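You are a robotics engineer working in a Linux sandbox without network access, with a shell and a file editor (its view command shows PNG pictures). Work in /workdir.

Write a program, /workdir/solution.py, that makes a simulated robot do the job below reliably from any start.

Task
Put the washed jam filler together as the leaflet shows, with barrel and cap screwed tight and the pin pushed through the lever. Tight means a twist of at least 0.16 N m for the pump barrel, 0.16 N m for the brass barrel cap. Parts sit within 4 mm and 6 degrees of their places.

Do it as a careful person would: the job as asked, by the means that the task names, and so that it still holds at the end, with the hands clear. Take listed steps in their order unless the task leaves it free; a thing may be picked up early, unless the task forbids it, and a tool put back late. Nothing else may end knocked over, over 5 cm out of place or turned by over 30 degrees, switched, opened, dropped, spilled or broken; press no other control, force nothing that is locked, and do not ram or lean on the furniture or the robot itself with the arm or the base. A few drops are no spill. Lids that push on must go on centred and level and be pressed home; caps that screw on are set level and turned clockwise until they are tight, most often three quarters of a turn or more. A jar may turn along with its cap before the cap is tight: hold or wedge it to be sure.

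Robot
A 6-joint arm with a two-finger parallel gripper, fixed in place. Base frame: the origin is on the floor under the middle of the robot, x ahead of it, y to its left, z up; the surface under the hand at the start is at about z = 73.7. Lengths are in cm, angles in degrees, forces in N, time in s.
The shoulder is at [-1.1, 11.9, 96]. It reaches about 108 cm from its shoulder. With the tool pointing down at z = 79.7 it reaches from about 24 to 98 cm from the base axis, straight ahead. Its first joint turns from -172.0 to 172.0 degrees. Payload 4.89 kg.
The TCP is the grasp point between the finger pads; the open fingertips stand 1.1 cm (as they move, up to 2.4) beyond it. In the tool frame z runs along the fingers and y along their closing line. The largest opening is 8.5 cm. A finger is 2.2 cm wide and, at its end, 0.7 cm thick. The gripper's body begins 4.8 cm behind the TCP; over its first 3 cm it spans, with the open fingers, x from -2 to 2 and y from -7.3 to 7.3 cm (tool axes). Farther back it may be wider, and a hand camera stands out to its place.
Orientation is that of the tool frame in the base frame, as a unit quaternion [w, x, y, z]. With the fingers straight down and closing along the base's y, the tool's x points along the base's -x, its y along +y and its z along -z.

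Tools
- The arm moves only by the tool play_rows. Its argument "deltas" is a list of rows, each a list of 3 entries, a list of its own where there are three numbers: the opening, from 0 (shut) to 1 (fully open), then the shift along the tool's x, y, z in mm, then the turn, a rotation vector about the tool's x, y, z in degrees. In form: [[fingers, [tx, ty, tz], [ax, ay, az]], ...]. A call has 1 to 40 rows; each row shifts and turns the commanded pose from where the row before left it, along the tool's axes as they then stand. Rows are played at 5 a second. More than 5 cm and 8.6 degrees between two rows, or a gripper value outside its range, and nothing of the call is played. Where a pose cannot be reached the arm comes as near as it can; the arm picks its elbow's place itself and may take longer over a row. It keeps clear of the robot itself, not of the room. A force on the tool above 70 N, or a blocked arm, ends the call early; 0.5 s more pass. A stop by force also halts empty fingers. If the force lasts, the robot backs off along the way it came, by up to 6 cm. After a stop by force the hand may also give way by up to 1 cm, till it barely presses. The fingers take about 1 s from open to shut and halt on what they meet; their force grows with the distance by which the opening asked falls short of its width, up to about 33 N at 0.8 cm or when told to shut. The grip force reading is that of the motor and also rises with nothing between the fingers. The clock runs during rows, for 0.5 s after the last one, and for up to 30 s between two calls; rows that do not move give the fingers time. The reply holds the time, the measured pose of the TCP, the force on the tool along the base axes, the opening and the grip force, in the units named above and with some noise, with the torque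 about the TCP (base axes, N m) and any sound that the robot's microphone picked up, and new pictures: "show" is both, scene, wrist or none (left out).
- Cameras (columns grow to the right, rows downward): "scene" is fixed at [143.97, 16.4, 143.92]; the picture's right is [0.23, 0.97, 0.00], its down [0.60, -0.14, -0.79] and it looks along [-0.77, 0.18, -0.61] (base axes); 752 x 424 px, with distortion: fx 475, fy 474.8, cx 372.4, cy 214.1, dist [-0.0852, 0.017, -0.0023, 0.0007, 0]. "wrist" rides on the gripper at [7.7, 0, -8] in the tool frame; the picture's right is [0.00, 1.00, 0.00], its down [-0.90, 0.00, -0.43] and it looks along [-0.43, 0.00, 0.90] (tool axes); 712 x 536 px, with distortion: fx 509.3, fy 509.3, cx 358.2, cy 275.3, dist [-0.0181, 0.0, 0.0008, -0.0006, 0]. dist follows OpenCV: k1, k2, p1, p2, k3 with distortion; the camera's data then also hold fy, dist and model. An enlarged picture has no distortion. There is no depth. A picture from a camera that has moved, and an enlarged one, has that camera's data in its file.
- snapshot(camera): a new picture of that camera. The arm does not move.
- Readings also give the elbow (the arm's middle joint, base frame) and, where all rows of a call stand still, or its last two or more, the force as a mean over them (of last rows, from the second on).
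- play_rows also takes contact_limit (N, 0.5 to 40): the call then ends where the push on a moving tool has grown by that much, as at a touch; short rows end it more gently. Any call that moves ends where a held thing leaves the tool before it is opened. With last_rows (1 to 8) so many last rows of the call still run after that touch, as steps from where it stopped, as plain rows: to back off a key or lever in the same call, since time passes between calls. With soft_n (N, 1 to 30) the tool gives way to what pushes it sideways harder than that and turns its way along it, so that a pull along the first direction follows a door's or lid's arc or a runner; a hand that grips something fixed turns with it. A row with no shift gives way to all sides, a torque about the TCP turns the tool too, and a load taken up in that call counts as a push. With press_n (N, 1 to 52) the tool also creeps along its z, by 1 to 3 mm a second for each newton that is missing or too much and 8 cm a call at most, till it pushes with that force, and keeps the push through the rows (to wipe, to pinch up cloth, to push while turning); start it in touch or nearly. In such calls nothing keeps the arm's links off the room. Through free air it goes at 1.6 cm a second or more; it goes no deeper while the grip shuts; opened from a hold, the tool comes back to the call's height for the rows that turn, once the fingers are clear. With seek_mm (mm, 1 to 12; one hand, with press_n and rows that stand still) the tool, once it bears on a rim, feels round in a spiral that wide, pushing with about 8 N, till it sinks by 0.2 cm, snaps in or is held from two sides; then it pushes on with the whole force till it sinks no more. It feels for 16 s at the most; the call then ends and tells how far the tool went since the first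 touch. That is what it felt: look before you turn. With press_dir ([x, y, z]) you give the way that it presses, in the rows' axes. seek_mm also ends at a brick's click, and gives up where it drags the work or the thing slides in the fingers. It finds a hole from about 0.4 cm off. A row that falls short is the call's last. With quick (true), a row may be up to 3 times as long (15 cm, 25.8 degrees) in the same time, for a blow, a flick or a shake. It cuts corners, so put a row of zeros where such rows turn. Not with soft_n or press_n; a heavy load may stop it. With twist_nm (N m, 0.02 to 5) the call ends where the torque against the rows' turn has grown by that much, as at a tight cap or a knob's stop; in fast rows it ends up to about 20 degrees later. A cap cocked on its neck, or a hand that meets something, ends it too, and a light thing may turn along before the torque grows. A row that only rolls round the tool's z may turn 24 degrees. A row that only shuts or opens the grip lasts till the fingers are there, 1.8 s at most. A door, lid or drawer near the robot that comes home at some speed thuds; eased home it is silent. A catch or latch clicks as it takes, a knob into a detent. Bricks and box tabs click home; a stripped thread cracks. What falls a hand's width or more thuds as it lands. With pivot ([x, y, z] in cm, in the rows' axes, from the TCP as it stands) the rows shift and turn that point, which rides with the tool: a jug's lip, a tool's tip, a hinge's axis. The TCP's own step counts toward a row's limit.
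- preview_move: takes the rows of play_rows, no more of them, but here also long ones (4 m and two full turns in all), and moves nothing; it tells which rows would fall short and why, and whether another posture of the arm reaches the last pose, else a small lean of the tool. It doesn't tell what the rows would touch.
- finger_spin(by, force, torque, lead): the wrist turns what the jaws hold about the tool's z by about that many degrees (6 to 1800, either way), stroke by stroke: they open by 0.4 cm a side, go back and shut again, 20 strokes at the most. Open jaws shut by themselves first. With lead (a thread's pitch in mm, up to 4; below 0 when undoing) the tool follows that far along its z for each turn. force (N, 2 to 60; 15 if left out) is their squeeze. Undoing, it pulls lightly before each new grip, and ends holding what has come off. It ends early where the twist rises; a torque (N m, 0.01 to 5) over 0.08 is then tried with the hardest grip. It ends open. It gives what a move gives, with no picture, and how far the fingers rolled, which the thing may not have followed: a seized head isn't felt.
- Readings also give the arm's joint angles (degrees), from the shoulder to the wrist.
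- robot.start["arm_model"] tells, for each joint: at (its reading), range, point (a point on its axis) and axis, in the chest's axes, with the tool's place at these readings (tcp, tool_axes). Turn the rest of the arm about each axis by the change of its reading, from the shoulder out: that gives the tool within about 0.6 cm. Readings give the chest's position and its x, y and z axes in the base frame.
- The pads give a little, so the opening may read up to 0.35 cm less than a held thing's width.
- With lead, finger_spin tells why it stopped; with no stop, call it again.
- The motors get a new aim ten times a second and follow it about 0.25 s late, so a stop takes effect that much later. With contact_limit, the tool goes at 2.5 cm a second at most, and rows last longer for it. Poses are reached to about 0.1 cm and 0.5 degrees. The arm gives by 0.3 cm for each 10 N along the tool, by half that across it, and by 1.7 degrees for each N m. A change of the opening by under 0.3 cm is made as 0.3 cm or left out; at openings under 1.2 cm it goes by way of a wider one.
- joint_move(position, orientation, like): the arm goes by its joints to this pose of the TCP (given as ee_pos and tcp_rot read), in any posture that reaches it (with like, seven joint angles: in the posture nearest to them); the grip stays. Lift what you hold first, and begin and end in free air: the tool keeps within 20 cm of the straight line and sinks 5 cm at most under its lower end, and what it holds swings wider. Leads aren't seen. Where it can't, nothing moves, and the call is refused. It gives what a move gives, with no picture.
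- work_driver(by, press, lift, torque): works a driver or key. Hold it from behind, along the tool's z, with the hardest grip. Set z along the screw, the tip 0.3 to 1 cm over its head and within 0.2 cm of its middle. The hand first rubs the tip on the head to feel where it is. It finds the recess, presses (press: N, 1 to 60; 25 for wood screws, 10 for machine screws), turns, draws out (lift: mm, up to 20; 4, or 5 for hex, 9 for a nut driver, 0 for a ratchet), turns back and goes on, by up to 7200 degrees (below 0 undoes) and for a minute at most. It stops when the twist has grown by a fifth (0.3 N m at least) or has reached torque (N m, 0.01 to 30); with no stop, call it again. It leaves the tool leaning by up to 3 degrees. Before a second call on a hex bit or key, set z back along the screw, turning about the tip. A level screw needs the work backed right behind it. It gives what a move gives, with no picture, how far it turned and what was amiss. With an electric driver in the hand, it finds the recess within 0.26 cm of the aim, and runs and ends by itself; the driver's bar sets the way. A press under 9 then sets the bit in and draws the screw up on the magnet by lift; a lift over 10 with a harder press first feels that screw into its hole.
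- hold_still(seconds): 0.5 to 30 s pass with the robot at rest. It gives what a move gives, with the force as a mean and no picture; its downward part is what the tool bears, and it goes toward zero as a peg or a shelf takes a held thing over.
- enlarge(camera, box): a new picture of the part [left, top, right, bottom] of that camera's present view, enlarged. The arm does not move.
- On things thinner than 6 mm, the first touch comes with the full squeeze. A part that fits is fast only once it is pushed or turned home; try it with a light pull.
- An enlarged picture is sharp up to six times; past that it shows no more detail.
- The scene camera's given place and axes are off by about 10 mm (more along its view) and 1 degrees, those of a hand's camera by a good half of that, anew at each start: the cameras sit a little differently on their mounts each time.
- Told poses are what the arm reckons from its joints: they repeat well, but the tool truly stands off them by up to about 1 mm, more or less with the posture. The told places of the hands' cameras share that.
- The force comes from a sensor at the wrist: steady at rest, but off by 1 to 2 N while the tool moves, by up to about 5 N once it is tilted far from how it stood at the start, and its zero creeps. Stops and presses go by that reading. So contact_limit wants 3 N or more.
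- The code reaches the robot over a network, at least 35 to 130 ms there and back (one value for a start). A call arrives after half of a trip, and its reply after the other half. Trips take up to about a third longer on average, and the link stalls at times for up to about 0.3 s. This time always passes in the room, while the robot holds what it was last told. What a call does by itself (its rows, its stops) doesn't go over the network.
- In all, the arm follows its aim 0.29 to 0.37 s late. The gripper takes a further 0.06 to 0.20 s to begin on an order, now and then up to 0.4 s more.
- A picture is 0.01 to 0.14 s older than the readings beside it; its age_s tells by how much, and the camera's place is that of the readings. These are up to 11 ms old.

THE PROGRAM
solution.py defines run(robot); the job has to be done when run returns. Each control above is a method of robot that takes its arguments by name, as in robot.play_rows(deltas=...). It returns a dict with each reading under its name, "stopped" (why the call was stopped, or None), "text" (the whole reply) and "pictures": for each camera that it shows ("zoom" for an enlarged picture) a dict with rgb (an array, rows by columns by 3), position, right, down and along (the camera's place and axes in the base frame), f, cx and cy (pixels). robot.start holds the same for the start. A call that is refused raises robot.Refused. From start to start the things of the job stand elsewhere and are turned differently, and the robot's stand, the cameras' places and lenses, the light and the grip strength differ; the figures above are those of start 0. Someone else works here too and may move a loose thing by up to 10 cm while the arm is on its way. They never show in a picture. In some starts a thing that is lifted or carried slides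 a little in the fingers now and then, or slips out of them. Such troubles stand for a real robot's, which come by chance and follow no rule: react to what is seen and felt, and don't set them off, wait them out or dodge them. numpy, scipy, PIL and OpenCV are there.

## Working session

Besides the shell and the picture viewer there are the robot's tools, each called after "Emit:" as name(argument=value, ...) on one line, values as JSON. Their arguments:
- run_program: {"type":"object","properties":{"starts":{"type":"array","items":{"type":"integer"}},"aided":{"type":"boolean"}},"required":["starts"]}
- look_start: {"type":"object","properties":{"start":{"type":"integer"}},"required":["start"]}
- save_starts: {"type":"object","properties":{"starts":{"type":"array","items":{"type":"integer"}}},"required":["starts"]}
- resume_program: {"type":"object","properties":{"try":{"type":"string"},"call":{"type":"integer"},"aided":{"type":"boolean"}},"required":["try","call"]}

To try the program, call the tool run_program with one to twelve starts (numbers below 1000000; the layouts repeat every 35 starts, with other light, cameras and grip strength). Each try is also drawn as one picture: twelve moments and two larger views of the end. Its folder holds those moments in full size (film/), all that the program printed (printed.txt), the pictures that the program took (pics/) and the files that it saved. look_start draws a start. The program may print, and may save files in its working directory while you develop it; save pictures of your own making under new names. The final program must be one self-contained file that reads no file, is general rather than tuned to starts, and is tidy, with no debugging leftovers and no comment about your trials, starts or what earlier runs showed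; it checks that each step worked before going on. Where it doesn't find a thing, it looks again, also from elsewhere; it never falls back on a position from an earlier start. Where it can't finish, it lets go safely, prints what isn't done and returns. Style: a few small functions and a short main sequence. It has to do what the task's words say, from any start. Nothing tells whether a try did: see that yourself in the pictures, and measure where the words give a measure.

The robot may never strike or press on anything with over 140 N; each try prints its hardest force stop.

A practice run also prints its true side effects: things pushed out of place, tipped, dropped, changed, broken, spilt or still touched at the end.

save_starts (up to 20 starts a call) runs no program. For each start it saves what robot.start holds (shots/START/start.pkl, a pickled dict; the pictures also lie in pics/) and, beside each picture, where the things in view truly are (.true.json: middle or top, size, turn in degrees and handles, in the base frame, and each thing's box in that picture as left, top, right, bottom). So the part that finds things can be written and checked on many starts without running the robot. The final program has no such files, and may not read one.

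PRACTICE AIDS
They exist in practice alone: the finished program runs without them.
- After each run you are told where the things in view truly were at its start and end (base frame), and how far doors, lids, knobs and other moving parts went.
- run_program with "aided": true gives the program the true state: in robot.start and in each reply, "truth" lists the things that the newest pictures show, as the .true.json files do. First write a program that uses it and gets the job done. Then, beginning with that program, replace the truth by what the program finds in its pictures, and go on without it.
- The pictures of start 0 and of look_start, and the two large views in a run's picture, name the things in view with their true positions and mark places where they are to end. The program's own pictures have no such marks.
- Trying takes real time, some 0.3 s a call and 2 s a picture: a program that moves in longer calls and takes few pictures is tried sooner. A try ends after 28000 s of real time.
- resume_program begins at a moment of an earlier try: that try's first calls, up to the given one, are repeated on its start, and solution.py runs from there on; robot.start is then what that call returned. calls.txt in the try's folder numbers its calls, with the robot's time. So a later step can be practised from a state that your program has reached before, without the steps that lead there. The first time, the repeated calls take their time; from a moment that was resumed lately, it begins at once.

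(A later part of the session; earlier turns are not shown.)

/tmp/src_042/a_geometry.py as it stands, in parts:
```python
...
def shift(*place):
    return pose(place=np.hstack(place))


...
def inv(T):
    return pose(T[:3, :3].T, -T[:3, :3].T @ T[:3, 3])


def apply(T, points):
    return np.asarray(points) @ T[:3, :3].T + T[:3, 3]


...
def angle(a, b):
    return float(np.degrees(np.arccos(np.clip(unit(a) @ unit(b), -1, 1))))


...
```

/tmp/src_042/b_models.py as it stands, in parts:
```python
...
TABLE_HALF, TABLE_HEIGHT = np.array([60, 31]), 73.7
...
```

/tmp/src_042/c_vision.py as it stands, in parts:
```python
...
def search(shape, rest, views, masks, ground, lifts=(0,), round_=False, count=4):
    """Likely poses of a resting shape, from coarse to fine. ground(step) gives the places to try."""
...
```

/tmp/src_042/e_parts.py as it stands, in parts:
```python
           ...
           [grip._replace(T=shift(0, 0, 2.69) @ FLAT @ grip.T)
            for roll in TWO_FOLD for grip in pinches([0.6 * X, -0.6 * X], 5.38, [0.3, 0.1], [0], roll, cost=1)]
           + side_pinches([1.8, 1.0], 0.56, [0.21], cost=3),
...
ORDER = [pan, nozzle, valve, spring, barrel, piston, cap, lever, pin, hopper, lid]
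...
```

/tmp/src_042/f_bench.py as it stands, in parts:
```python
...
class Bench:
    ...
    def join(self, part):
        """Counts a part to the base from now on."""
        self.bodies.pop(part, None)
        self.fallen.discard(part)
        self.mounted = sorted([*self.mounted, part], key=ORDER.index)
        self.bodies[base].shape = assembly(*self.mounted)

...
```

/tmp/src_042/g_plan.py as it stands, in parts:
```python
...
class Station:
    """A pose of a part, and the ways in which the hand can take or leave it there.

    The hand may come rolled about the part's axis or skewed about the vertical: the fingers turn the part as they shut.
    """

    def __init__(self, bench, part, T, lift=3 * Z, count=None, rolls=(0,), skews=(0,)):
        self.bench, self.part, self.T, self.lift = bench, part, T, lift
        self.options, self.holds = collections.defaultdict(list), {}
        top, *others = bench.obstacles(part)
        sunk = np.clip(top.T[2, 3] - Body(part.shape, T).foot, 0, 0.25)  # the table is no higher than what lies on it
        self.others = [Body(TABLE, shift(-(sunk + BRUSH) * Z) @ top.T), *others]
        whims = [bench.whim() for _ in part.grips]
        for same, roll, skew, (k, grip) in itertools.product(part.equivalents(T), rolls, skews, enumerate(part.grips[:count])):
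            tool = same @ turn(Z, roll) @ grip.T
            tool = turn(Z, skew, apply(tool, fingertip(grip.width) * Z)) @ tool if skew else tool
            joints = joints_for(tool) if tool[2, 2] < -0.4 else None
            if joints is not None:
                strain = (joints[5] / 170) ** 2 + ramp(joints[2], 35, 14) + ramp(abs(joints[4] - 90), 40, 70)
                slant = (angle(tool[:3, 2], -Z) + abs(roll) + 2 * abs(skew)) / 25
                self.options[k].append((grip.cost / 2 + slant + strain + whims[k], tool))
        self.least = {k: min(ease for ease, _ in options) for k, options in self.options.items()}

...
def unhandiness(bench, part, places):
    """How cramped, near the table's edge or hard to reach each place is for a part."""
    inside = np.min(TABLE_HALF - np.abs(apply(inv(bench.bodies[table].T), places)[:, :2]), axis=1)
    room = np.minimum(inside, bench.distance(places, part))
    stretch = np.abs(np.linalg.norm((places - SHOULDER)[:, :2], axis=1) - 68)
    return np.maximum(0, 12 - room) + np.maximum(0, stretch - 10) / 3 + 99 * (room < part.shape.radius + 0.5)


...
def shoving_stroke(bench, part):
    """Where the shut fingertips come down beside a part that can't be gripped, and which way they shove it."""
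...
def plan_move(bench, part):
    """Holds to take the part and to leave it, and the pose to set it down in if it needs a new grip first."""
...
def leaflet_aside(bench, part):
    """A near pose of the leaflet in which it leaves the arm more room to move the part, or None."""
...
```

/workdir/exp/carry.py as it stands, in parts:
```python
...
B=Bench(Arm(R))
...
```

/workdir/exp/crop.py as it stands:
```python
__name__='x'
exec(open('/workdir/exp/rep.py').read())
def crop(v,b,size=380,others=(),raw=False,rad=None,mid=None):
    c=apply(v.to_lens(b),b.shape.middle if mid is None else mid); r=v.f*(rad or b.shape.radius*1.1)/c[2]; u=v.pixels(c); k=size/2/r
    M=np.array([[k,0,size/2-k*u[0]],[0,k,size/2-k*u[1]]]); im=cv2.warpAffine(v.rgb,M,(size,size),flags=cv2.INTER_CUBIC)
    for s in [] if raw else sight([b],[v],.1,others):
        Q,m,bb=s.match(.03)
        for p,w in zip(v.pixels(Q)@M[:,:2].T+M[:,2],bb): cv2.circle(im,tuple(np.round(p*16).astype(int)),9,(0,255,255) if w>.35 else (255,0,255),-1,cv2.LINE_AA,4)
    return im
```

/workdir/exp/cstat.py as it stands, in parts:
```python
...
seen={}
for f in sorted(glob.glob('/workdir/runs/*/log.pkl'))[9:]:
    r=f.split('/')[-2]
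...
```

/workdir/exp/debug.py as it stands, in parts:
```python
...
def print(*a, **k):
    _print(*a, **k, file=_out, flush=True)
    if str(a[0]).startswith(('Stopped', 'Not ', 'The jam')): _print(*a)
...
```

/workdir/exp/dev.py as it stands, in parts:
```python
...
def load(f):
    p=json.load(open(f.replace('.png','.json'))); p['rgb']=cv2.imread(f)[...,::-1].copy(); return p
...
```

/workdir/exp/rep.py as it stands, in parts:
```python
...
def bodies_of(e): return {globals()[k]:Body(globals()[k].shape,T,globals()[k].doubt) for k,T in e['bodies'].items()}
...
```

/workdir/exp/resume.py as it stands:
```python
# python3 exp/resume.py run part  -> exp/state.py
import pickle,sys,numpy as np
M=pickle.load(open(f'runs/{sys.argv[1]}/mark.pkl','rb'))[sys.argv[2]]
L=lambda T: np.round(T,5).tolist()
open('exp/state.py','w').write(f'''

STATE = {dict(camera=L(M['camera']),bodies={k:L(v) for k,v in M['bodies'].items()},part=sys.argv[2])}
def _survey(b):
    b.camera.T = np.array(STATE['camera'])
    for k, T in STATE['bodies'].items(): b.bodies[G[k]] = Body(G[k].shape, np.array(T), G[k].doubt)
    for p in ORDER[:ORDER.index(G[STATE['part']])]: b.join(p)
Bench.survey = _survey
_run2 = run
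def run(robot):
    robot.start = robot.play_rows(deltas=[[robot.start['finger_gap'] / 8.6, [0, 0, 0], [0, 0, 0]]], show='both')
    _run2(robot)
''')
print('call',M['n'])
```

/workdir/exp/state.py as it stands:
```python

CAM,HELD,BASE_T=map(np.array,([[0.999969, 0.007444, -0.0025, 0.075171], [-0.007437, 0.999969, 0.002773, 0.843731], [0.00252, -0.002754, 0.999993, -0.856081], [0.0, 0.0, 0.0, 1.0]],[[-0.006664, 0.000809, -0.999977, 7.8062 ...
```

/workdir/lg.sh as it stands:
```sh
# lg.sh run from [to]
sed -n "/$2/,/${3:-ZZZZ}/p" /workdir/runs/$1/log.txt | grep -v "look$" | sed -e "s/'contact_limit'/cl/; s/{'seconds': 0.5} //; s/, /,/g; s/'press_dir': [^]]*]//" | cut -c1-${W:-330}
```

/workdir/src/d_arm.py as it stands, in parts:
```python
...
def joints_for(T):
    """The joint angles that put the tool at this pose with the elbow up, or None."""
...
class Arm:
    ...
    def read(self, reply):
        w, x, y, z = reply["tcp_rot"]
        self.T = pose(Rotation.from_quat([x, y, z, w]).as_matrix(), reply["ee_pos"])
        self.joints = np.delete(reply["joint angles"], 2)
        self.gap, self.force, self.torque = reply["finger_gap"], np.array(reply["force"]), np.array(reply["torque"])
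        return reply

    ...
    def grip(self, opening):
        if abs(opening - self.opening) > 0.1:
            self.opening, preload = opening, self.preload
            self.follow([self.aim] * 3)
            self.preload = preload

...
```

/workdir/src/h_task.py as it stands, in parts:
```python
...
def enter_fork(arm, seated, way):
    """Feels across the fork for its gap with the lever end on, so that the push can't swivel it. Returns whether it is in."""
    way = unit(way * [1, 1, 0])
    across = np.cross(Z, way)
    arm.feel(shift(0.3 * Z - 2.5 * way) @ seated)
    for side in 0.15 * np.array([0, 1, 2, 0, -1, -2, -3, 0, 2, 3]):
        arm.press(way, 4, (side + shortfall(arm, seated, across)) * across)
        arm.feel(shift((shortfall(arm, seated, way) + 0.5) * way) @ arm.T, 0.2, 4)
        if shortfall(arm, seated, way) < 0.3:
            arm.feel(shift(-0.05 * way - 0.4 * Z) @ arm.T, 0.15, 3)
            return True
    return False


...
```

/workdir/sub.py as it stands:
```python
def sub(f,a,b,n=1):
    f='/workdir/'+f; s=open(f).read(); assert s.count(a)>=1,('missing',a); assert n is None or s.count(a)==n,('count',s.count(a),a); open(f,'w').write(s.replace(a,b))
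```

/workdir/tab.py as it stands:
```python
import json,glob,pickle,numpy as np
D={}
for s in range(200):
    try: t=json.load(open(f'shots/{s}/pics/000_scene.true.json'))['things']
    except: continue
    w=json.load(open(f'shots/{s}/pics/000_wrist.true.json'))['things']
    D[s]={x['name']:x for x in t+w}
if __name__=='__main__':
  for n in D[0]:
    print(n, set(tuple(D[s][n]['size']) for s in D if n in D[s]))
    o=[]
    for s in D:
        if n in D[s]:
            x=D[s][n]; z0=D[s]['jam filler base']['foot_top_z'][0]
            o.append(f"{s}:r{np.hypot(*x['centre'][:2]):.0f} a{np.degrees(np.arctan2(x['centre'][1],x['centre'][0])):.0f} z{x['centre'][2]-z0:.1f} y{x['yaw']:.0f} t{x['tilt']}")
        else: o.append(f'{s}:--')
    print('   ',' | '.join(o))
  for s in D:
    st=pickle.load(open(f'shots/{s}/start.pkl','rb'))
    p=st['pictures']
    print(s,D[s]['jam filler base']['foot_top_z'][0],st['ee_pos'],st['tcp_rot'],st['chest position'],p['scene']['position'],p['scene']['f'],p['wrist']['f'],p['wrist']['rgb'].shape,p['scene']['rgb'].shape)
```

```bash
cd /workdir && python3 - <<'E'
from sub import sub
sub('src/h_task.py','shift(-0.05 * way - 0.4 * Z)','shift(-0.1 * way - 0.3 * Z)')
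E
W=150 ./lg.sh 042_start1026 "== pin" "== hopper" | grep -v "play[0-9]*  p" | head -50; W=150 ./lg.sh 042_start1027 "== lever" "== hopper" | grep -v "play[0-9]*  p" | head -80
```

```text
== pin after call 397
 fit pin 0.76 [49.11 82.92 75.62] z[-0.96 -0.28  0.01] [399,401]   [0.41] 1s
 plan 15.3s cost 3.4 open 7.4 tilt 30 q[ 49.  65.  55. 142.  69. -41.] cost 0.8 open 7.4 tilt 0 q[ 81.  44.  85. 129.  90.  36.] [ 0.6  -1.82  2.69] s
 fit pin 0.71 [49.09 82.85 75.59] z[-0.96 -0.29  0.  ] [404] True 
  #405 t975 play12 {cl: 5} p[49.04,82.55,77.5] F[1.6,0.5,-0.5] M[-0.02,0.16,0.11] g7.44/0.0 
 fit pin 0.71 [49.08 82.8  75.6 ] z[-0.95 -0.31  0.01] [406] True 
Setback: the fingers missed the pin.
 fit pin 0.79 [50.22 84.18 75.6 ] z[-0.77 -0.64  0.01] [412,414]   [0.36] 1s
 review [416,418,420] base 0.83/0.14 lever 0.83/0.73 lever 0.58/0.24 lever 0.83/1.38 lever 0.55/0.67 lever 0.45/0.48
 plan 24.5s cost 5.1 open 3.6 tilt 28 q[ 53.  64.  57. 148.  85. -10.] cost 2.0 open 3.6 tilt 28 q[ 92.  48.  82. 129. 118.  92.] [-2.43  0.    4.68] 
 fit pin 0.78 [50.25 84.34 75.44] z[-0.77 -0.64 -0.01] [423] True 
  #424 t1042 play12 {cl: 5} p[49.12,82.66,78.01] F[1.0,0.2,-1.0] M[0.02,0.07,0.06] g3.6/0.1 
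 fit pin 0.70 [50.37 84.59 75.36] z[-0.79 -0.62 -0.04] [425] True 
  #427 t1046 play8 {cl: 15} p[49.06,82.62,80.96] F[1.2,0.6,-2.2] M[0.04,0.06,0.05] g1.56/29.5 
   held 0.58 [ 0.01 -0.08  0.  ] [ 0.3 -0.1  0.6] loose 0.45 [ 0.22 -0.08 -0.23] [0.4 2.6 0.7] 0.3s
   held 0.67 [-0.02  0.02 -0.03] [0.5 0.2 0.8] loose 0.51 [ 0.03  0.01 -0.01] [0.5 1.8 1. ] 0.3s
  #431 t1058 play7 {cl: 4} p[1.74,70.98,78.63] F[0.5,0.2,-0.8] M[-0.06,-0.02,-0.02] g1.56/29.7 
  #432 t1060 play6 {cl: 4} p[1.63,71.05,78.1] F[1.4,0.7,1.6] M[0.02,-0.09,0.01] g1.56/29.5 
 fit pin 0.72 [ 3.66 71.05 75.59] z[-0.99  0.13  0.03] [437,439]   [] 1s
 plan 0.4s cost 0.8 open 3.6 tilt 0 q[ 82.  44.  85. 129.  90. -90.] cost 0.8 open 3.6 tilt 0 q[ 60.  34.  77. 110.  90. -32.] [-1.79  0.    4.45] 
 fit pin 0.85 [ 3.48 71.11 75.3 ] z[-0.99  0.13  0.01] [442] True 
  #443 t1085 play12 {cl: 5} p[1.9,71.31,77.46] F[0.7,0.2,0.3] M[-0.06,0.1,0.0] g3.64/0.0 
 fit pin 0.81 [ 3.47 71.11 75.38] z[-0.99  0.13  0.01] [444] True 
  #446 t1090 play8 {cl: 15} p[1.89,71.3,80.38] F[0.9,0.1,-0.8] M[-0.02,0.11,-0.03] g1.56/29.8 
   held 0.89 [-0.06 -0.07  0.07] [-0.   0.6  0.2] loose 0.75 [-0.13 -0.07  0.18] [0.  0.2 0.1] 0.4s
   held 0.92 [-0.05 -0.03 -0.03] [ 0.  -0.1  0. ] loose 0.78 [-0.07 -0.03  0.01] [ 0.  -0.5  0. ] 0.4s
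   base 0.87 moved [-0.02  0.   -0.03]
  #450 t1098 play3 {cl: 5} p[28.99,71.05,93.8] F[1.0,0.8,-0.5] M[-0.12,0.13,-0.02] g1.56/29.9 
  #451 t1103 play20 {cl: 5} p[29.14,67.61,93.72] F[0.0,5.5,-0.9] M[0.01,0.17,-0.01] g1.56/29.6 
  #452 t1105 play8 {'press_n': 8,} p[29.14,67.6,93.72] F[0.61,7.87,-1.36] M[0.11,0.13,0.02] g1.56/29.5 
 review [457,459,461] base 0.81/0.10 pin 0.59/0.74 pin 0.16/0.26 pin 0.19/0.38 pin 0.08/0.52 pin 0.17/0.33
== hopper after call 461
== lever after call 366
 fit lever 0.78 [69.54 77.95 76.26] z[-0.91 -0.41  0.07] [368,370]   [] 3s
 plan 0.9s NONE
 plan 1.9s cost 3.1 open 3.2 tilt 39 q[ 45.  77.  35. 150.  98.  21.] cost 2.1 open 3.2 tilt 42 q[ 69.  48. 103. 191.  76. -16.] [-0.   -2.28  6.97] s
 fit leaflet 0.72 [ 7.8  41.37 88.21] z[0. 0. 1.] [372,374]   [] 2s
 fit leaflet 0.35 [ 7.9  41.24 88.22] z[ 0. -0.  1.] [377] True 
  #378 t911 play11 {cl: 5} p[27.31,33.62,101.03] F[-1.8,-1.6,0.2] M[0.07,-0.07,-0.21] g2.4/0.0 
 fit leaflet 0.28 [ 8.14 41.06 88.69] z[ 0.01 -0.01  1.  ] [379] True 
  #381 t921 play38 {cl: 10} p[9.85,38.84,101.01] F[-1.9,-1.1,0.0] M[0.08,-0.09,-0.17] g0.28/16.8 
 fit leaflet 0.38 [-9.53 46.05 88.39] z[ 0.01 -0.    1.  ] [384] True 
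 fit lever 0.79 [69.57 78.1  76.1 ] z[-0.91 -0.41  0.07] [387,389]   [] 3s
 plan 4.0s cost 4.3 open 3.2 tilt 39 q[  43.   84.   21.  144.   94. -158.] cost 2.5 open 3.2 tilt 42 q[ 81.  62.  50.  84. 123. -45.] [-0.   -2.28  3
 fit lever 0.71 [69.57 78.27 75.08] z[-0.92 -0.4  -0.02] [392] True 
  #393 t951 play11 {cl: 5} p[73.07,79.17,78.14] F[0.2,0.7,1.5] M[-0.19,0.2,-0.07] g3.2/0.1 
 fit lever 0.75 [69.48 78.24 75.12] z[-0.92 -0.4  -0.03] [394] True 
  #396 t956 play8 {cl: 15} p[73.08,79.24,81.12] F[0.6,0.8,-0.3] M[-0.15,0.18,-0.07] g1.2/20.8 
   held 0.91 [-0.11  0.01 -0.04] [-0.1  0.1  0.1] loose 0.75 [-0.03  0.01 -0.12] [-0.2 -1.5  0.1] 0.4s
   held 0.89 [ 0.   -0.01 -0.02] [-0.1 -0.1  0.1] loose 0.77 [ 0.06 -0.02 -0.04] [-0.1 -1.3  0.2] 0.4s
  #401 t968 play6 {cl: 4} p[16.74,72.3,78.95] F[0.1,-0.4,-0.5] M[0.04,0.06,0.06] g1.2/20.8 
  #402 t970 play6 {cl: 4} p[16.68,72.36,78.25] F[0.6,-0.2,-0.4] M[0.01,0.11,0.01] g1.2/20.7 
 fit lever 0.76 [14.22 74.83 75.73] z[-0.71  0.7   0.03] [407,409]   [] 3s
 fit lever 0.87 [14.3 74.9 75.6] z[-0.71  0.7   0.05] [412] True 
  #413 t995 play12 {cl: 4} p[10.7,79.43,79.24] F[0.3,-0.6,1.1] M[0.03,0.04,0.01] g0.0/14.4 stopped in row 12: the force on the tool changed by as much
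  #414 t997 play8 {'press_n': 6,} p[10.71,79.45,79.23] F[0.45,-1.08,5.7] M[-0.03,0.02,0.03] g0.0/15.2 
 fit lever 0.78 [13.21 73.75 75.87] z[-0.72  0.69  0.01] [419,421]   [] 3s
 plan 0.3s cost 0.9 open 3.0 tilt 1 q[ 73.  46.  80. 126.  89. 116.] cost 1.0 open 3.0 tilt 0 q[ 56.  32.  78. 110.  90.  59.] [-2.04  0.    6.2 ] 
 fit lever 0.84 [13.2  73.73 75.93] z[-0.72  0.69  0.  ] [424] True 
  #425 t1026 play11 {cl: 5} p[14.16,72.84,77.83] F[-0.2,-0.1,0.0] M[-0.02,-0.03,0.02] g3.0/0.1 
 fit lever 0.83 [13.18 73.73 75.83] z[-0.72  0.69  0.03] [426] True 
  #428 t1031 play8 {cl: 15} p[14.1,72.93,80.9] F[-0.2,-0.2,-1.6] M[-0.01,-0.03,0.0] g1.0/21.0 
   held 1.00 [ 0.01 -0.08 -0.04] [ 0.   0.2 -0.2] loose 0.86 [ 0.03 -0.08  0.04] [ 0.1  1.6 -0.1] 0.4s
   held 0.90 [ 0.02  0.03 -0.02] [ 0.1  0.2 -0.6] loose 0.84 [0.07 0.02 0.24] [ 0.1  4.  -0.5] 0.4s
   base 0.77 moved [ 0.02 -0.02  0.03]
  #432 t1039 play3 {cl: 5} p[31.16,65.02,95.4] F[-0.2,-0.5,-0.9] M[0.04,-0.03,0.0] g1.0/20.5 
  #433 t1041 play4 {cl: 5} p[31.52,65.07,94.31] F[-0.2,0.0,-0.2] M[-0.04,-0.02,0.01] g1.0/20.9 
  #434 t1044 play15 {cl: 4} p[34.12,64.94,94.38] F[-1.2,0.1,-0.4] M[-0.04,-0.09,0.03] g1.0/20.5 stopped in row 15: the force on the tool changed by as
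  #435 t1046 play4 {cl: 3} p[34.09,64.94,94.01] F[-0.8,-0.2,-1.0] M[-0.02,-0.07,0.02] g1.0/21.2 
 review [440,442,444] base 0.85/0.07 lever 0.85/0.76 lever 0.58/0.48 lever 0.86/1.35 lever 0.45/0.18 lever 0.40/0.22
== pin after call 444
 fit pin 0.76 [55.35 85.2  75.75] z[ 0.94 -0.33  0.03] [446,448]   [0.24] 1s
 plan 19.0s cost 4.3 open 7.4 tilt 30 q[ 46.  75.  33. 129.  68. -44.] cost 0.8 open 7.4 tilt 0 q[ 74.  49.  75. 124.  90. -61.] [-0.6  -1.82  2.69] s
 fit pin 0.74 [55.31 85.24 75.66] z[ 0.95 -0.32  0.02] [451] True 
  #452 t1106 play12 {cl: 5} p[55.7,84.88,77.64] F[-0.5,-0.3,0.4] M[-0.03,0.0,-0.04] g7.4/0.1 
 fit pin 0.69 [55.34 84.93 75.85] z[ 0.98 -0.21 -0.06] [453] True 
Setback: the fingers missed the pin.
 fit pin 0.77 [55.62 85.98 75.77] z[ 0.13 -0.99  0.01] [459,461]   [0.38] 1s
 review [463,465,467] base 0.82/0.10 lever 0.84/0.74 lever 0.54/0.16 lever 0.50/0.07 lever 0.54/0.54 lever 0.50/0.64
 plan 1.9s cost 4.3 open 3.6 tilt 15 q[ 50.  80.  16. 110.  83. 132.] cost 1.2 open 3.6 tilt 14 q[ 55.  48.  49.  85.  97. -31.] [-1.98  0.    4.94] 
 fit pin 0.67 [55.62 85.89 75.6 ] z[ 0.14 -0.99  0.02] [470] True 
  #471 t1156 play12 {cl: 5} p[55.73,83.77,77.87] F[0.0,0.1,-0.1] M[-0.04,0.02,0.01] g3.64/0.1 
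 fit pin 0.78 [55.61 85.87 75.65] z[ 0.13 -0.99 -0.  ] [472] True 
  #474 t1160 play8 {cl: 15} p[55.76,83.76,80.79] F[-0.1,0.4,-0.3] M[-0.08,0.02,-0.03] g1.6/20.8 
   held 0.88 [-0.1 -0.  -0. ] [ 0.1  0.2 -0.6] loose 0.73 [-0.12 -0.    0.03] [ 0.2  0.2 -0.7] 0.4s
   held 0.94 [-0.02 -0.01 -0.01] [-0.   0.1  0. ] loose 0.79 [-0.01 -0.01 -0.05] [-0.   0.9  0. ] 0.4s
   base 0.86 moved [ 0.02  0.05 -0.03]
  #479 t1177 play3 {cl: 5} p[40.48,70.99,94.18] F[-0.5,0.1,-0.2] M[-0.07,-0.08,0.05] g1.6/20.7 
  #480 t1182 play20 {cl: 5} p[40.27,67.62,94.1] F[-0.3,0.3,-0.3] M[-0.04,-0.04,0.03] g1.6/20.9 stopped in row 20: the force on the tool changed by as 
  #481 t1184 play8 {'press_n': 8,} p[40.26,67.61,94.11] F[0.85,7.66,-0.51] M[0.06,-0.05,0.03] g1.6/20.6 
 review [486,488,490] base 0.82/0.10 pin 0.64/0.68 pin 0.12/0.40 pin 0.23/0.77 pin 0.10/0.48 pin 0.21/0.36
== hopper after call 490
```

```bash
cd /workdir && python3 - <<'E'
import glob,re
for f in sorted(glob.glob('runs/*/log.txt')):
    L=open(f).read().split('\n')
    for i,l in enumerate(L):
        if l.startswith(' plan') and re.search(r' 2\.69\]',l):
            nxt=[m for m in L[i+1:i+16] if 'Setback' in m or m.startswith('   held')]
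            g=[re.search(r' g(\S+)',m).group(1) for m in L[i+1:i+10] if m.startswith('  #') and ' g' in m]
            print(f.split('/')[1],l[:75],l[-32:],'|',nxt[0][:40] if nxt else None,g[-4:])
E
python3 exp/rep.py 042_start1027 .9 453 459; cat exp/cases.py | head -60
```

```text
018_start5  plan 5.3s cost 2.4 open 7.4 tilt 30 q[ 36.  72.  40. 133.  68. -43.] cost  8.] [ 0.6  -1.82  2.69] stopover |    held 0.79 [ 0.01 -0.03  0.03] [-0.  - ['7.41/0.0', '7.41/0.0', '5.4/28.0', '5.4/29.2']
019_start11  plan 7.5s cost 2.8 open 7.4 tilt 30 q[ 48.  68.  49. 132.  64. -54.] cost  6.] [ 0.6  -1.82  2.69] stopover |    held 0.73 [ 0.02 -0.02 -0.01] [ 0.3 - ['7.44/0.0', '7.44/0.1', '5.41/22.5', '5.41/22.6']
020_start14  plan 9.2s cost 5.8 open 7.4 tilt 50 q[ 41.  87.  21. 148.  57. 145.] cost  8.] [-0.6  -1.82  2.69] stopover |    held 0.81 [-0.09 -0.05  0.08] [0.6 0. ['7.44/0.0', '7.44/0.1', '5.41/37.7', '5.41/37.6']
020_start54  plan 10.6s cost 3.7 open 7.4 tilt 30 q[ 51.  68.  48. 137.  68. -43.] cost 0.] [ 0.6  -1.82  2.69] stopover |    held 0.83 [-0.05 -0.03  0.04] [ 0.1 - ['7.4/0.2', '7.4/0.1', '5.4/42.3', '5.4/42.8']
023_start21  plan 8.6s cost 2.4 open 7.4 tilt 30 q[ -7.  65.  58. 150.  78. -19.] cost  6.] [ 0.6  -1.82  2.69] stopover |    held 0.88 [-0.06  0.03  0.03] [ 0.5 - ['7.44/0.0', '7.44/0.0', '5.4/23.7', '5.4/23.8']
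023_start23  plan 7.7s cost 4.0 open 7.4 tilt 40 q[ 11.  82.  21. 117.  52. 113.] cost  0.] [ 0.6  -1.82  2.69] stopover | None ['8.51/0.1', '8.51/0.0', '2.3/0.0', '2.3/0.1']
023_start23  plan 8.2s cost 3.9 open 7.4 tilt 40 q[ 11.  81.  23. 119.  52. 114.] cost  0.] [ 0.6  -1.82  2.69] stopover |    held 0.86 [-0.07 -0.01  0.04] [-0.3   ['7.39/0.1', '7.39/0.2', '5.41/27.9', '5.41/27.6']
025_start46  plan 10.2s cost 3.6 open 7.4 tilt 30 q[ 48.  67.  50. 134.  65. -55.] cost 7.] [ 0.6  -1.82  2.69] stopover |    held 0.84 [ 0.01 -0.06  0.03] [ 0.    ['7.45/0.0', '7.45/0.1', '5.4/40.7', '5.4/39.9']
037_start46  plan 11.9s cost 3.1 open 7.4 tilt 30 q[ 49.  66.  54. 143.  69. -41.] cost 6.] [ 0.6  -1.62  2.69] stopover | Setback: the fingers missed the pin. ['7.45/0.1', '7.45/0.0', '2.55/41.1', '7.4/0.0']
042_start1026  plan 15.3s cost 3.4 open 7.4 tilt 30 q[ 49.  65.  55. 142.  69. -41.] cost 6.] [ 0.6  -1.82  2.69] stopover | Setback: the fingers missed the pin. ['7.44/0.1', '7.44/0.0', '2.68/30.1', '7.4/0.0']
042_start1027  plan 19.0s cost 4.3 open 7.4 tilt 30 q[ 46.  75.  33. 129.  68. -44.] cost 1.] [-0.6  -1.82  2.69] stopover | Setback: the fingers missed the pin. ['7.4/0.2', '7.4/0.1', '1.6/20.9', '7.44/0.0']
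exec(open('/workdir/exp/crop.py').read())
import re
def fits(r,name=None):
    """logged finds: (name, likeness, middle, z, view numbers, err)"""
    out=[]
    for l in open(rundir(r)+'/log.txt'):
        if l.startswith(' fit '+(name or '')):
            m=re.findall(r'\[([^\]]*)\]',l); e=re.search(r'err ([\d.]+)',l)
            out.append((l.split()[1],float(l.split()[2]),np.array(m[0].split(),float),np.array(m[1].split(),float),[int(a) for a in m[2].split(',')],float(e.group(1)) if e else None))
    return out
```

View /workdir/v/a.png

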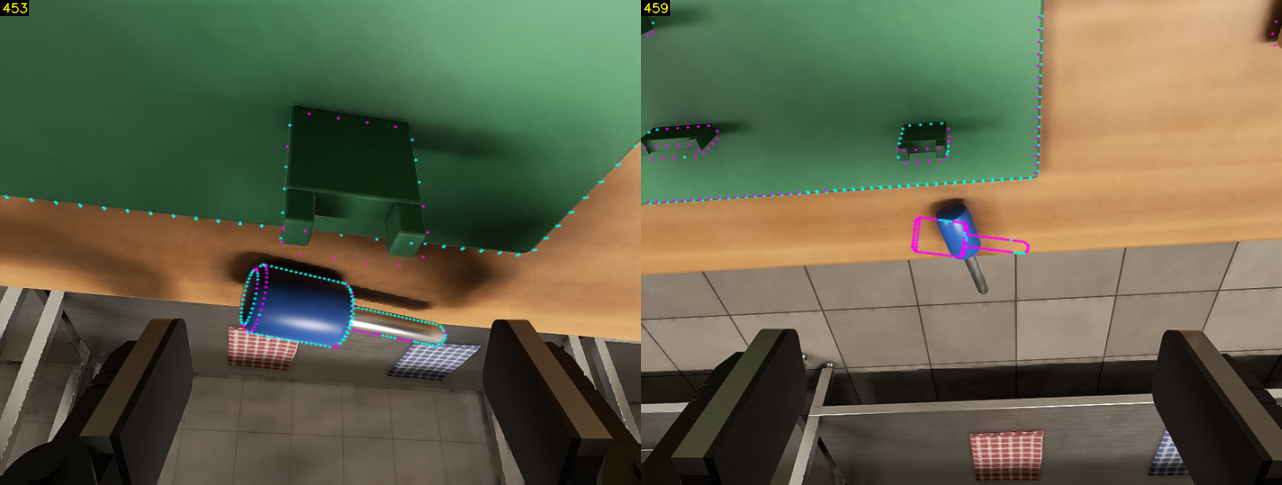

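```bash
cd /workdir && cat exp/why.py | head -30; sed -n 1,40p exp/crop.py; nproc
```

```text
__name__='x'
exec(open('/workdir/exp/p1.py').read())
def why(B,part,st,n=4,ks=None):
    res=[]; names={id(b):t.name for t,b in B.bodies.items()}
    for k,o in st.options.items():
        if ks and k not in ks: continue
        for e,tool in o:
            g=part.grips[k]; r=[]; op=max(g.width+.7,1.5)
            for nm,P,w in (('shut',tool,g.width),('at',tool,op),('lift',shift(st.lift)@tool,g.width),('lift2',shift(st.lift/2)@tool,g.width),('back',tool@shift(0,0,-5),op),('back2',tool@shift(0,0,-2),op)):
                qq=joints_for(P)
                for b in B.obstacles(part)+[Body(part.shape,st.T)]*(nm=='at'): r.append((-9 if qq is None else round(float(min(B.gaps(qq,w,[b]))),2),nm,names.get(id(b),'self/ped')))
            res.append((min(r),round(angle(tool[:3,2],-Z)),k,round(e,1),joints_for(tool).round()))
    res.sort(key=lambda r:-r[0][0]); print(part.name,len(res))
    for r in res[:n]: print('    ',*r)
__name__='x'
exec(open('/workdir/exp/rep.py').read())
def crop(v,b,size=380,others=(),raw=False,rad=None,mid=None):
    c=apply(v.to_lens(b),b.shape.middle if mid is None else mid); r=v.f*(rad or b.shape.radius*1.1)/c[2]; u=v.pixels(c); k=size/2/r
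    M=np.array([[k,0,size/2-k*u[0]],[0,k,size/2-k*u[1]]]); im=cv2.warpAffine(v.rgb,M,(size,size),flags=cv2.INTER_CUBIC)
    for s in [] if raw else sight([b],[v],.1,others):
        Q,m,bb=s.match(.03)
        for p,w in zip(v.pixels(Q)@M[:,:2].T+M[:,2],bb): cv2.circle(im,tuple(np.round(p*16).astype(int)),9,(0,255,255) if w>.35 else (255,0,255),-1,cv2.LINE_AA,4)
    return im
2
```

```bash
cd /workdir && cat exp/p1.py | head -30; python3 - <<'E'
from sub import sub
sub('src/g_plan.py','''            joints = joints_for(tool) if tool[2, 2] < -0.4 else None
''','''            joints = joints_for(tool) if tool[2, 2] < -0.4 and (grip.width < 2 or not skew) else None
''')
sub('src/g_plan.py','''    The hand may come rolled about the part's axis or skewed about the vertical: the fingers turn the part as they shut.''',
'''    The hand may come rolled about the part's axis or, in a narrow grip, askew: the fingers turn the part as they shut.''')
sub('src/e_parts.py','5.38, [0.3, 0.1], [0], roll','5.38, [0.3], [0], roll')
E
./build.sh exp/debug.py; ls exp
```

```text
exec(open('exp/dev.py').read())
def truth_bench(s):
    class R: start=pickle.load(open(f'shots/{s}/start.pkl','rb'))
    B=Bench(Arm(R)); B.views_of=lambda *a: []; z=D[s][TN['base']]['foot_top_z'][0]
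    B.bodies[table]=Body(TABLE,find_table([View(R.start['pictures']['scene'],Body(None,np.eye(4)),B.arm.T,8.5)],z))
    for n,tn in TN.items():
        t=D[s].get(tn); th=globals()[n]
        if not t: continue
        A=turn(Z,t['yaw'])
        if n in('pin','nozzle'): A=turn(Z,t['yaw']-90)@LYING
        if n in('barrel','lever'): A=A@LYING@turn(Z,90*(n=='lever' and t['tilt']>60))
        if n=='hopper' and t['tilt']>30: A=turn(Z,t['yaw']-90)@turn(Y,63)
        T=shift(t['centre'][:2],z+(0 if t['foot_top_z'][0]<z+.3 else t['foot_top_z'][0]-z))@resting(th.shape,A)
        B.bodies[th]=Body(th.shape,T)
    return B
if __name__=='__main__':
  for s in map(int,sys.argv[1:]):
    B=truth_bench(s); print('\n',s,end=': ')
    for part in [pan, nozzle, valve, spring, barrel, piston, cap, lever, pin, hopper, lid]:
        t=time.time()
        m=plan_move(B,part); note=''
        if lies_flat(part,B.bodies[part].T): note='flat%s '%bool(rolling_stroke(B,B.bodies[part].T))
        if not m and leaflet in B.bodies:
            T=leaflet_aside(B,part)
            if T is not None:
                c=Station(B,leaflet,B.bodies[leaflet].T,.5*Z).move_to(Station(B,leaflet,T,.5*Z))[0]
                note+=f'LEAF{(inv(B.bodies[leaflet].T)@T)[:2,3].round()} c{c:.1f}'; B.bodies[leaflet].T=T; m=plan_move(B,part)
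        if not m: print(part.name,f'{time.time()-t:.0f}s FAILED',note,end=' | ')
        elif part is not barrel and (m.cost>4 or note) or time.time()-t>6: print(part.name,f'{time.time()-t:.0f}s', *[f'c{h.cost:.1f} t{angle(h.tool[:3,2],-Z):.0f}' for h in m[1:3]], 'STOP' if m.stopover is not None else '',note,end=' | ',flush=True)
        B.join(part)
2013 solution.py
basemove.py
c46.py
cal.py
carry.py
carve.py
cases.py
crop.py
cstat.py
d1.py
d2.py
debug.py
dev.py
e1.py
e2.py
e3.py
faults.py
final.py
fitdev.py
fork.py
fork2.py
ins.py
leaf.py
lib0.py
lidt.py
lv.py
m1.pkl
m1.py
m2.pkl
m2.py
m3.py
m4.pkl
m4.py
m5.py
mk_lever.py
models0.py
n97.py
p1.py
pinend.py
reg.py
regs.py
rep.py
resume.py
resurvey.py
review.py
review2.py
rt.py
runs.py
s1.py
scenes.py
seatcheck.py
shots.py
slides.py
slips.py
state.py
stats.py
t1.py
t2.py
t3.py
t4.py
t5.py
t6.py
t7.py
t8.py
tabref.pkl
tabref.py
tabref2.py
w27.py
w27b.py
w27c.py
w27d.py
w27e.py
w27f.py
w49.py
w51.py
w_pan.py
why.py
x_lever.py
x_roll.py
x_skew.py
```

```bash
cd /workdir && cat exp/rep.py | head -40; head -20 exp/dev.py; cat exp/carry.py | head -30
```

```text
exec(open('/workdir/exp/dev.py').read())
def rundir(r): return glob.glob(f'/workdir/runs/{r}')[0]
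def replay(r):
    """call number -> (view, log entry)"""
    L=pickle.load(open(rundir(r)+'/log.pkl','rb')); cam=Camera(); cam.T=L[-1]['camera']
    class Lazy(dict):
        def __missing__(s,n):
            e=E[n]; s[n]=View(load(F[sorted(E).index(n)]),cam,e['tool'],e['gap']); s[n].n=n; return s[n]
    F=sorted(glob.glob(rundir(r)+'/pics/*_zoom.png'),key=lambda f:int(f.split('/')[-1].split('_')[0]))
    E={e['n']:e for e in L}
    V=Lazy(); cam.balance([V[n] for n in sorted(E)[:10]])
    return V,E
def bodies_of(e): return {globals()[k]:Body(globals()[k].shape,T,globals()[k].doubt) for k,T in e['bodies'].items()}
def held_of(e): return [] if e['held'] is None else [Body(globals()[e['part']].shape,e['held'],on_tool=True)]
def bench_of(r,e,V):
    class R: start=pickle.load(open(f'/workdir/shots/0/start.pkl','rb'))
    B=Bench(Arm(R)); B.bodies=bodies_of(e); B.camera=V[e['n']].camera; B.arm.T=e['tool']; B.arm.gap=e['gap']; B.arm.joints=joints_for(e['tool']); return B
if __name__=='__main__' and len(sys.argv)>2:
    V,E=replay(sys.argv[1]); ims=[]; ns=[int(a) for a in sys.argv[3:]]; keys=sorted(E)
    for n in ns:
        e=E[abs(n)]; nxt=E[keys[min(keys.index(abs(n))+1,len(keys)-1)]]
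        bs=[b for t,b in bodies_of(nxt if e['held'] is None and nxt['held'] is None else e).items() if t is not table]+held_of(e)
        ims.append(draw(V[n],bs,1,bs) if n>0 else V[-n].rgb)
    grid(ims,min(3,len(ims)),'/workdir/v/a.png',float(sys.argv[2]),[str(n) for n in ns])
import glob as _g
exec(compile(''.join(open(f).read() for f in sorted(_g.glob('/workdir/src/[a-z]_*.py'))),'/workdir/built.py','exec'))
open('/workdir/built.py','w').write(''.join(open(f).read() for f in sorted(_g.glob('/workdir/src/[a-z]_*.py'))))
import pickle, json, glob, sys, time
sys.path.insert(0,'/workdir')
from show import grid
from tab import D
np.set_printoptions(precision=2,suppress=True,linewidth=170)
def load(f):
    p=json.load(open(f.replace('.png','.json'))); p['rgb']=cv2.imread(f)[...,::-1].copy(); return p
def draw(v,bodies,up=1,others=()):
    im=cv2.resize(v.rgb,None,fx=up,fy=up,interpolation=cv2.INTER_CUBIC)
    for s in sight(bodies,[v],.1,others):
        Q,m,b=s.match(.03)
        for u,bb in zip(v.px(Q) if 0 else v.pixels(Q),b): cv2.circle(im,tuple(np.round(((u+.5)*up-.5)*16).astype(int)),14,(0,255,255) if bb>.35 else (255,0,255),-1,cv2.LINE_AA,4)
    return im
TN=dict(pan='black drip pan',nozzle='filling nozzle',valve='red valve',spring='pump spring',barrel='pump barrel',piston='white piston',cap='brass barrel cap',lever='pump lever',pin='pivot pin',hopper='jam hopper',lid='orange hopper lid',base='jam filler base',leaflet='jam filler leaflet',rack='green drying rack',stand='green hopper stand')
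def calibrated(s,run='007'):
    pics=pickle.load(open(f'runs/{run}_start{s}/survey.pkl','rb'))[2]
    cam=Body(None,np.eye(4),[.6]*3+[.3]*3); views=[View(p,cam,8.5) for p in pics[:-1]]
exec(open('/workdir/exp/cases.py').read())
def carries(pats):
  for pat in pats:
    for d in sorted(glob.glob(f'runs/{pat}*')):
        L=pickle.load(open(d+'/log.pkl','rb'))
        for a,b in zip(L,L[1:]):
            if a['held'] is not None and b['held'] is not None and sum(apart(a['tool'],b['tool']))>5: yield d[5:],a,b
class R: start=pickle.load(open(f'/workdir/shots/0/start.pkl','rb'))
B=Bench(Arm(R))
def setup(a):
    B.bodies=bodies_of(a); B.mounted=[]
    for p in a['mounted']: B.join(globals()[p])
    B.arm.T=a['tool']; B.arm.gap=a['gap']; B.arm.joints=joints_for(a['tool']); B.held=held_of(a)[0]; B.held.part=globals()[a['part']]
def stats(way):
    qs=[q for x,y in zip(way,way[1:]) for q in joint_way(x,y,3.0)]
    loads=[Body(B.held.shape,arm_at(q)[0]@B.held.T) for q in qs]
    h=np.array([l.foot for l in loads])-B.bodies[table].T[2,3]
    ins=np.min(TABLE_HALF-np.abs(apply(inv(B.bodies[table].T),[l.middle for l in loads])[:,:2]),axis=1)
    return len(qs),h.mean(),h.max(),ins.min(),np.mean(ins<3),min(B.room(q) for q in qs[2:-2] or qs)
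if sys.argv[1:]:
  S=collections.defaultdict(list)
  for r,a,b in carries(sys.argv[1:]):
    setup(a); goal=joints_for(b['tool'])
    if goal is None or B.arm.joints is None: continue
    t=time.time()
    try: s=stats(B.route(goal))
    except Failed: print('FAIL',r,a['part']); continue
    S[a['part']].append([*s,time.time()-t])
    if s[2]>30 or s[3]<0: print(r,a['n'],a['part'],np.round(s,1))
  print('part rows meanH maxH minInside shareEdge room time')
```

```bash
cd /workdir && cat > exp/pinplan.py <<'E'
import sys; A=sys.argv[1:]; sys.argv=sys.argv[:1]
exec(open('/workdir/exp/carry.py').read())
part=globals()[A[0]]
for d in sorted(glob.glob('runs/*/log.pkl'))[int(A[1])::int(A[2])]:
    d=d[:-8]; t=open(d+'/log.txt').read()
    if d[5:8]<'018' or f'== {A[0]}' not in t: continue
    t=t[t.index(f'== {A[0]}'):]; m=re.search(r' plan .*',t)
    if not m or not ('stopover' in m.group(0) or 'NONE' in m.group(0)): continue
    k=re.search(r'#(\d+) look',t[m.end():])
    if not k: continue
    e=[e for e in pickle.load(open(d+'/log.pkl','rb')) if e['n']==int(k.group(1))][0]
    B.bodies=bodies_of(e); B.mounted=[]; B.held=None
    for p in ORDER[:ORDER.index(part)]: B.join(p)
    mv=plan_move(B,part); note=''
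    if not mv and (T:=leaflet_aside(B,part)) is not None: B.bodies[leaflet].T=T; note='LEAF'; mv=plan_move(B,part)
    ins=np.min(TABLE_HALF-np.abs(apply(inv(B.bodies[table].T),B.bodies[part].middle)[:2]))
    print(d[5:],f'inside {ins:.1f}',note,*([f'c{mv.taking.cost:.1f} w{mv.taking.grip.width} gc{mv.taking.grip.cost:.1f} tilt {angle(mv.taking.tool[:3,2],-Z):.0f} skew {angle((mv.taking.tool@inv(mv.taking.grip.T))[:3,2],B.bodies[part].T[:3,2]):.0f}'] if mv else ['NONE shove',bool(shoving_stroke(B,part))]),flush=True)
E
(timeout 570 python3 exp/pinplan.py pin 0 2 > /tmp/a.txt 2>&1 &  timeout 570 python3 exp/pinplan.py pin 1 2 > /tmp/b.txt 2>&1; wait); sort /tmp/a.txt /tmp/b.txt
```

```text
                ~~~~^^^^^^^^^^^^^^
                ~~~~^^^^^^^^^^^^^^
    d=d[:-8]; t=open(d+'/log.txt').read()
    d=d[:-8]; t=open(d+'/log.txt').read()
  File "/workdir/exp/pinplan.py", line 5, in <module>
  File "/workdir/exp/pinplan.py", line 5, in <module>
FileNotFoundError: [Errno 2] No such file or directory: 'runs/008_start0/log.txt'
FileNotFoundError: [Errno 2] No such file or directory: 'runs/008_start15/log.txt'
Traceback (most recent call last):
Traceback (most recent call last):
```

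```bash
cd /workdir && sed -i "s#runs/\*/log.pkl#runs/*/log.txt#" exp/pinplan.py; (timeout 570 python3 exp/pinplan.py pin 0 2 > /tmp/a.txt 2>&1 &  timeout 570 python3 exp/pinplan.py pin 1 2 > /tmp/b.txt 2>&1; wait); sort /tmp/a.txt /tmp/b.txt
```

```text
018_start3 inside 9.1  c4.6 w1.6 gc0.8 tilt 54 skew 0
018_start5 inside 2.5  c2.3 w5.38 gc1.0 tilt 30 skew 0
018_start8 inside 5.1 LEAF c3.1 w1.6 gc0.8 tilt 29 skew 0
019_start11 inside 3.3 LEAF c2.0 w5.38 gc1.0 tilt 20 skew 0
020_start14 inside 7.7 LEAF c4.1 w0.56 gc3.4 tilt 42 skew 0
020_start38 inside 9.1  c4.4 w1.6 gc0.8 tilt 53 skew 0
020_start40 inside 2.6 LEAF c3.1 w1.6 gc0.0 tilt 16 skew 0
020_start47 inside 1.9  c4.9 w0.56 gc3.0 tilt 23 skew 0
020_start49 inside 8.7 LEAF c4.6 w0.56 gc3.4 tilt 42 skew 0
020_start54 inside 6.7  c7.5 w1.6 gc1.2 tilt 25 skew 24
022_start82 inside 1.9  c4.7 w0.56 gc3.0 tilt 23 skew 0
022_start84 inside 8.7  c4.9 w0.56 gc3.4 tilt 43 skew 0
023_start21 inside 14.3  c4.0 w1.6 gc1.2 tilt 20 skew 0
023_start23 inside 1.2 LEAF c3.6 w5.38 gc1.0 tilt 40 skew 0
023_start25 inside 8.3  c3.8 w0.56 gc3.4 tilt 28 skew 0
023_start27 inside 17.9  c6.1 w0.56 gc3.0 tilt 44 skew 12
025_start117 inside 2.0  c4.9 w0.56 gc3.0 tilt 24 skew 0
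025_start46 inside 3.4  c7.9 w0.56 gc3.4 tilt 30 skew 24
025_start62 inside 18.8  c6.1 w0.56 gc3.0 tilt 43 skew 12
025_start97 inside 18.6  c6.0 w0.56 gc3.0 tilt 43 skew 12
033_start132 inside 18.3  c7.0 w0.56 gc3.0 tilt 43 skew 12
037_start132 inside 18.1  c6.0 w0.56 gc3.0 tilt 43 skew 12
037_start167 inside 18.1  c6.1 w0.56 gc3.0 tilt 43 skew 12
037_start447 inside 18.0  c6.1 w0.56 gc3.0 tilt 43 skew 12
037_start46 inside 3.2  c7.8 w0.56 gc3.4 tilt 30 skew 24
037_start482 inside 18.2  c6.0 w0.56 gc3.0 tilt 43 skew 12
037_start97 inside 18.1  c6.0 w0.56 gc3.0 tilt 43 skew 12
039_start1018 inside 9.2  c4.7 w1.6 gc0.8 tilt 55 skew 0
039_start68 inside 4.6 LEAF c4.9 w1.6 gc1.2 tilt 43 skew 0
042_start1023 inside 5.4 LEAF c3.1 w1.6 gc0.8 tilt 30 skew 0
042_start1024 inside 15.8  c4.6 w1.6 gc1.2 tilt 17 skew 24
042_start1026 inside 3.1  c8.7 w0.56 gc3.0 tilt 30 skew 24
042_start1027 inside 1.8  c4.9 w0.56 gc3.0 tilt 24 skew 0
```

```bash
cd /workdir && python3 - <<'E'
from sub import sub
sub('src/g_plan.py','''    return np.maximum(0, 12 - room) + np.maximum(0, stretch - 10) / 3 + 99 * (room < part.shape.radius + 0.5)''',
'''    return np.maximum(0, [12 - room, (24 - inside) / 4, (stretch - 10) / 3]).sum(axis=0) + 99 * (room < part.shape.radius + 0.5)''')
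E
python3 exp/resume.py 042_start1026 pin; ./build.sh exp/debug.py exp/state.py
```

```text
call 397
2025 solution.py
```

Emit:
resume_program(try="042_start1026", call=397)

```text
start 1026: the program ran to its end; ended at 1286 s after 132 calls; force stops 0; side effects: none; picture: runs/046_start1026/film.png
truly, at the start (base frame, cm): jam filler base middle [23.7, 65.2, 83.8], turned -178.0 degrees; black drip pan middle [8.3, 60.7, 75.5], turned 56.0 degrees; filling nozzle middle [35.2, 67.5, 75.8], turned 174.0 degrees; red valve middle [0.8, 73.2, 76.2], turned 78.0 degrees; pump spring middle [7.7, 74.1, 76.4], turned -176.0 degrees; white piston middle [-3.4, 61.4, 77.5], turned 107.0 degrees; pump lever middle [56.3, 63.9, 75.6], turned 5.0 degrees; pivot pin middle [48.9, 82.9, 75.4], turned -74.0 degrees; jam hopper middle [35.6, 37.0, 80.6], turned -67.0 degrees; orange hopper lid middle [61.7, 39.9, 76.3], turned 161.0 degrees; pump barrel middle [-12.8, 51.9, 77.1], turned 133.0 degrees; brass barrel cap middle [-15.4, 76.1, 75.5], turned 6.0 degrees; jam filler leaflet middle [-5.2, 35.4, 87.9], turned 178.0 degrees
truly, at the end (base frame, cm): jam filler base middle [23.7, 65.2, 83.8], turned -178.0 degrees; black drip pan middle [21.3, 74.9, 76.7], turned 2.0 degrees; filling nozzle middle [21.3, 73.1, 79.0], turned -177.0 degrees; white piston middle [21.8, 64.8, 88.3], turned 87.0 degrees; pump lever middle [21.9, 64.9, 91.7], turned -178.0 degrees; pivot pin middle [29.2, 66.0, 91.7], turned -180.0 degrees; jam hopper middle [22.1, 55.2, 86.6], turned -45.0 degrees; orange hopper lid middle [22.1, 55.2, 93.6], turned -162.0 degrees; pump barrel middle [21.7, 64.8, 84.2], turned -41.0 degrees; brass barrel cap middle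 [21.7, 64.8, 87.5], turned -16.0 degrees; jam filler leaflet middle [-5.5, 35.0, 87.9], turned 180.0 degrees
The jam filler is put together.
```

```bash
cd /workdir && W=170 ./lg.sh 046_start1026 "== pin" "== hopper" | grep -v "play[0-9]*  p" | head -40
```

```text
== pin after call 0
 fit pin 0.75 [49.12 82.9  75.59] z[-0.96 -0.28  0.  ] [2,4]   [0.39] 2s
 plan 22.3s NONE
 plan 8.1s cost 1.8 open 7.4 tilt 10 q[ 52.  75.  25. 106.  82. -53.] cost 0.7 open 7.4 tilt 0 q[ 78.  33. 108. 140.  90.  33.] [ 0.6  -1.62  2.69] stopover
 fit leaflet 0.75 [-4.98 35.42 87.92] z[-0. -0.  1.] [6,8]   [] 2s
 fit leaflet 0.60 [-4.95 35.37 87.87] z[-0. -0.  1.] [11] True 
  #12 t1001 play11 {cl: 5} p[15.15,29.44,100.82] F[2.3,-0.9,0.1] M[0.11,0.15,-0.04] g2.35/0.0 
 fit leaflet 0.46 [-5.7 35.4 87.8] z[-0. -0.  1.] [13] True 
  #15 t1010 play29 {cl: 10} p[5.16,38.67,100.78] F[3.9,-2.4,3.6] M[0.19,0.04,0.01] g0.32/25.5 
 fit leaflet 0.58 [-15.01  44.09  87.93] z[-0. -0.  1.] [18] True 
 fit pin 0.70 [49.11 82.95 75.49] z[-0.95 -0.3   0.05] [21,23]   [] 2s
 plan 8.5s cost 1.9 open 7.4 tilt 10 q[ 52.  76.  24. 105.  82. -55.] cost 0.7 open 7.4 tilt 0 q[ 36.  50.  73. 123.  90.  36.] [ 0.6  -1.62  2.69] stopover
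 fit pin 0.76 [49.07 83.   75.48] z[-0.96 -0.28  0.  ] [26] True 
  #27 t1041 play12 {cl: 5} p[49.06,83.28,77.09] F[1.1,0.5,0.0] M[-0.08,0.13,0.01] g7.44/0.0 
 fit pin 0.75 [49.02 83.06 75.38] z[-0.96 -0.28  0.02] [28] True 
  #30 t1045 play8 {cl: 15} p[49.07,83.31,80.11] F[0.9,-0.2,-0.6] M[0.03,0.11,-0.01] g5.4/30.0 
   held 0.89 [-0.08 -0.12 -0.03] [ 0.2 -0.   0.1] loose 0.71 [-0.1  -0.12  0.  ] [ 0.2  2.6 -0. ] 0.3s
   held 0.90 [-0.03 -0.    0.  ] [-0.1 -0.   0.2] loose 0.72 [-0.05  0.    0.02] [-0.1  4.8  0.2] 0.3s
  #34 t1056 play6 {cl: 4} p[58.76,55.46,77.65] F[0.9,1.3,0.1] M[-0.21,0.1,-0.01] g5.4/30.0 
  #35 t1058 play5 {cl: 4} p[58.82,55.38,76.99] F[0.9,0.1,-0.2] M[-0.02,0.1,-0.02] g5.4/29.1 
 fit pin 0.70 [58.34 55.37 75.48] z[-0.03  1.    0.07] [40,42]   [] 1s
 plan 0.4s cost 0.6 open 3.6 tilt 0 q[ 38.  51.  71. 122.  90. -54.] cost 0.8 open 3.6 tilt 0 q[ 60.  34.  77. 110.  90. -32.] [-1.79  0.    4.45] 
 fit pin 0.70 [58.23 55.46 75.38] z[0.02 1.   0.01] [45] True 
  #46 t1077 play11 {cl: 5} p[58.27,57.12,77.23] F[0.5,-0.2,0.3] M[0.02,0.07,-0.01] g3.64/0.0 
 fit pin 0.68 [58.22 55.52 75.36] z[0.02 1.   0.02] [47] True 
  #49 t1081 play8 {cl: 15} p[58.29,57.12,80.27] F[0.7,0.4,-0.9] M[-0.06,0.1,-0.03] g1.56/29.6 
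   held 0.86 [-0.07 -0.06 -0.03] [-0.  -0.2 -0.3] loose 0.71 [-0.08 -0.06 -0.02] [ 0.  -0.1 -0.4] 0.4s
   held 0.91 [ 0.    0.03 -0.  ] [ 0.   0.1 -0.1] loose 0.76 [ 0.01  0.03 -0.01] [ 0.   0.2 -0.1] 0.4s
   base 0.86 moved [-0.03  0.02 -0.02]
  #53 t1090 play3 {cl: 5} p[29.06,71.13,93.6] F[0.6,0.5,-0.8] M[-0.06,0.08,-0.01] g1.56/29.9 
  #54 t1094 play20 {cl: 5} p[29.14,67.67,93.56] F[0.6,1.7,-1.0] M[-0.14,0.05,-0.01] g1.56/29.7 stopped in row 20: the force on the tool changed by as much as was asked; t
  #55 t1097 play8 {'press_n': 8,} p[29.14,67.66,93.58] F[0.73,6.87,-1.31] M[-0.05,0.09,0.01] g1.56/29.6 
 review [60,62,64] base 0.81/0.12 pin 0.60/0.74 pin 0.16/0.24 pin 0.19/0.37 pin 0.09/0.67 pin 0.14/0.27
== hopper after call 64
```

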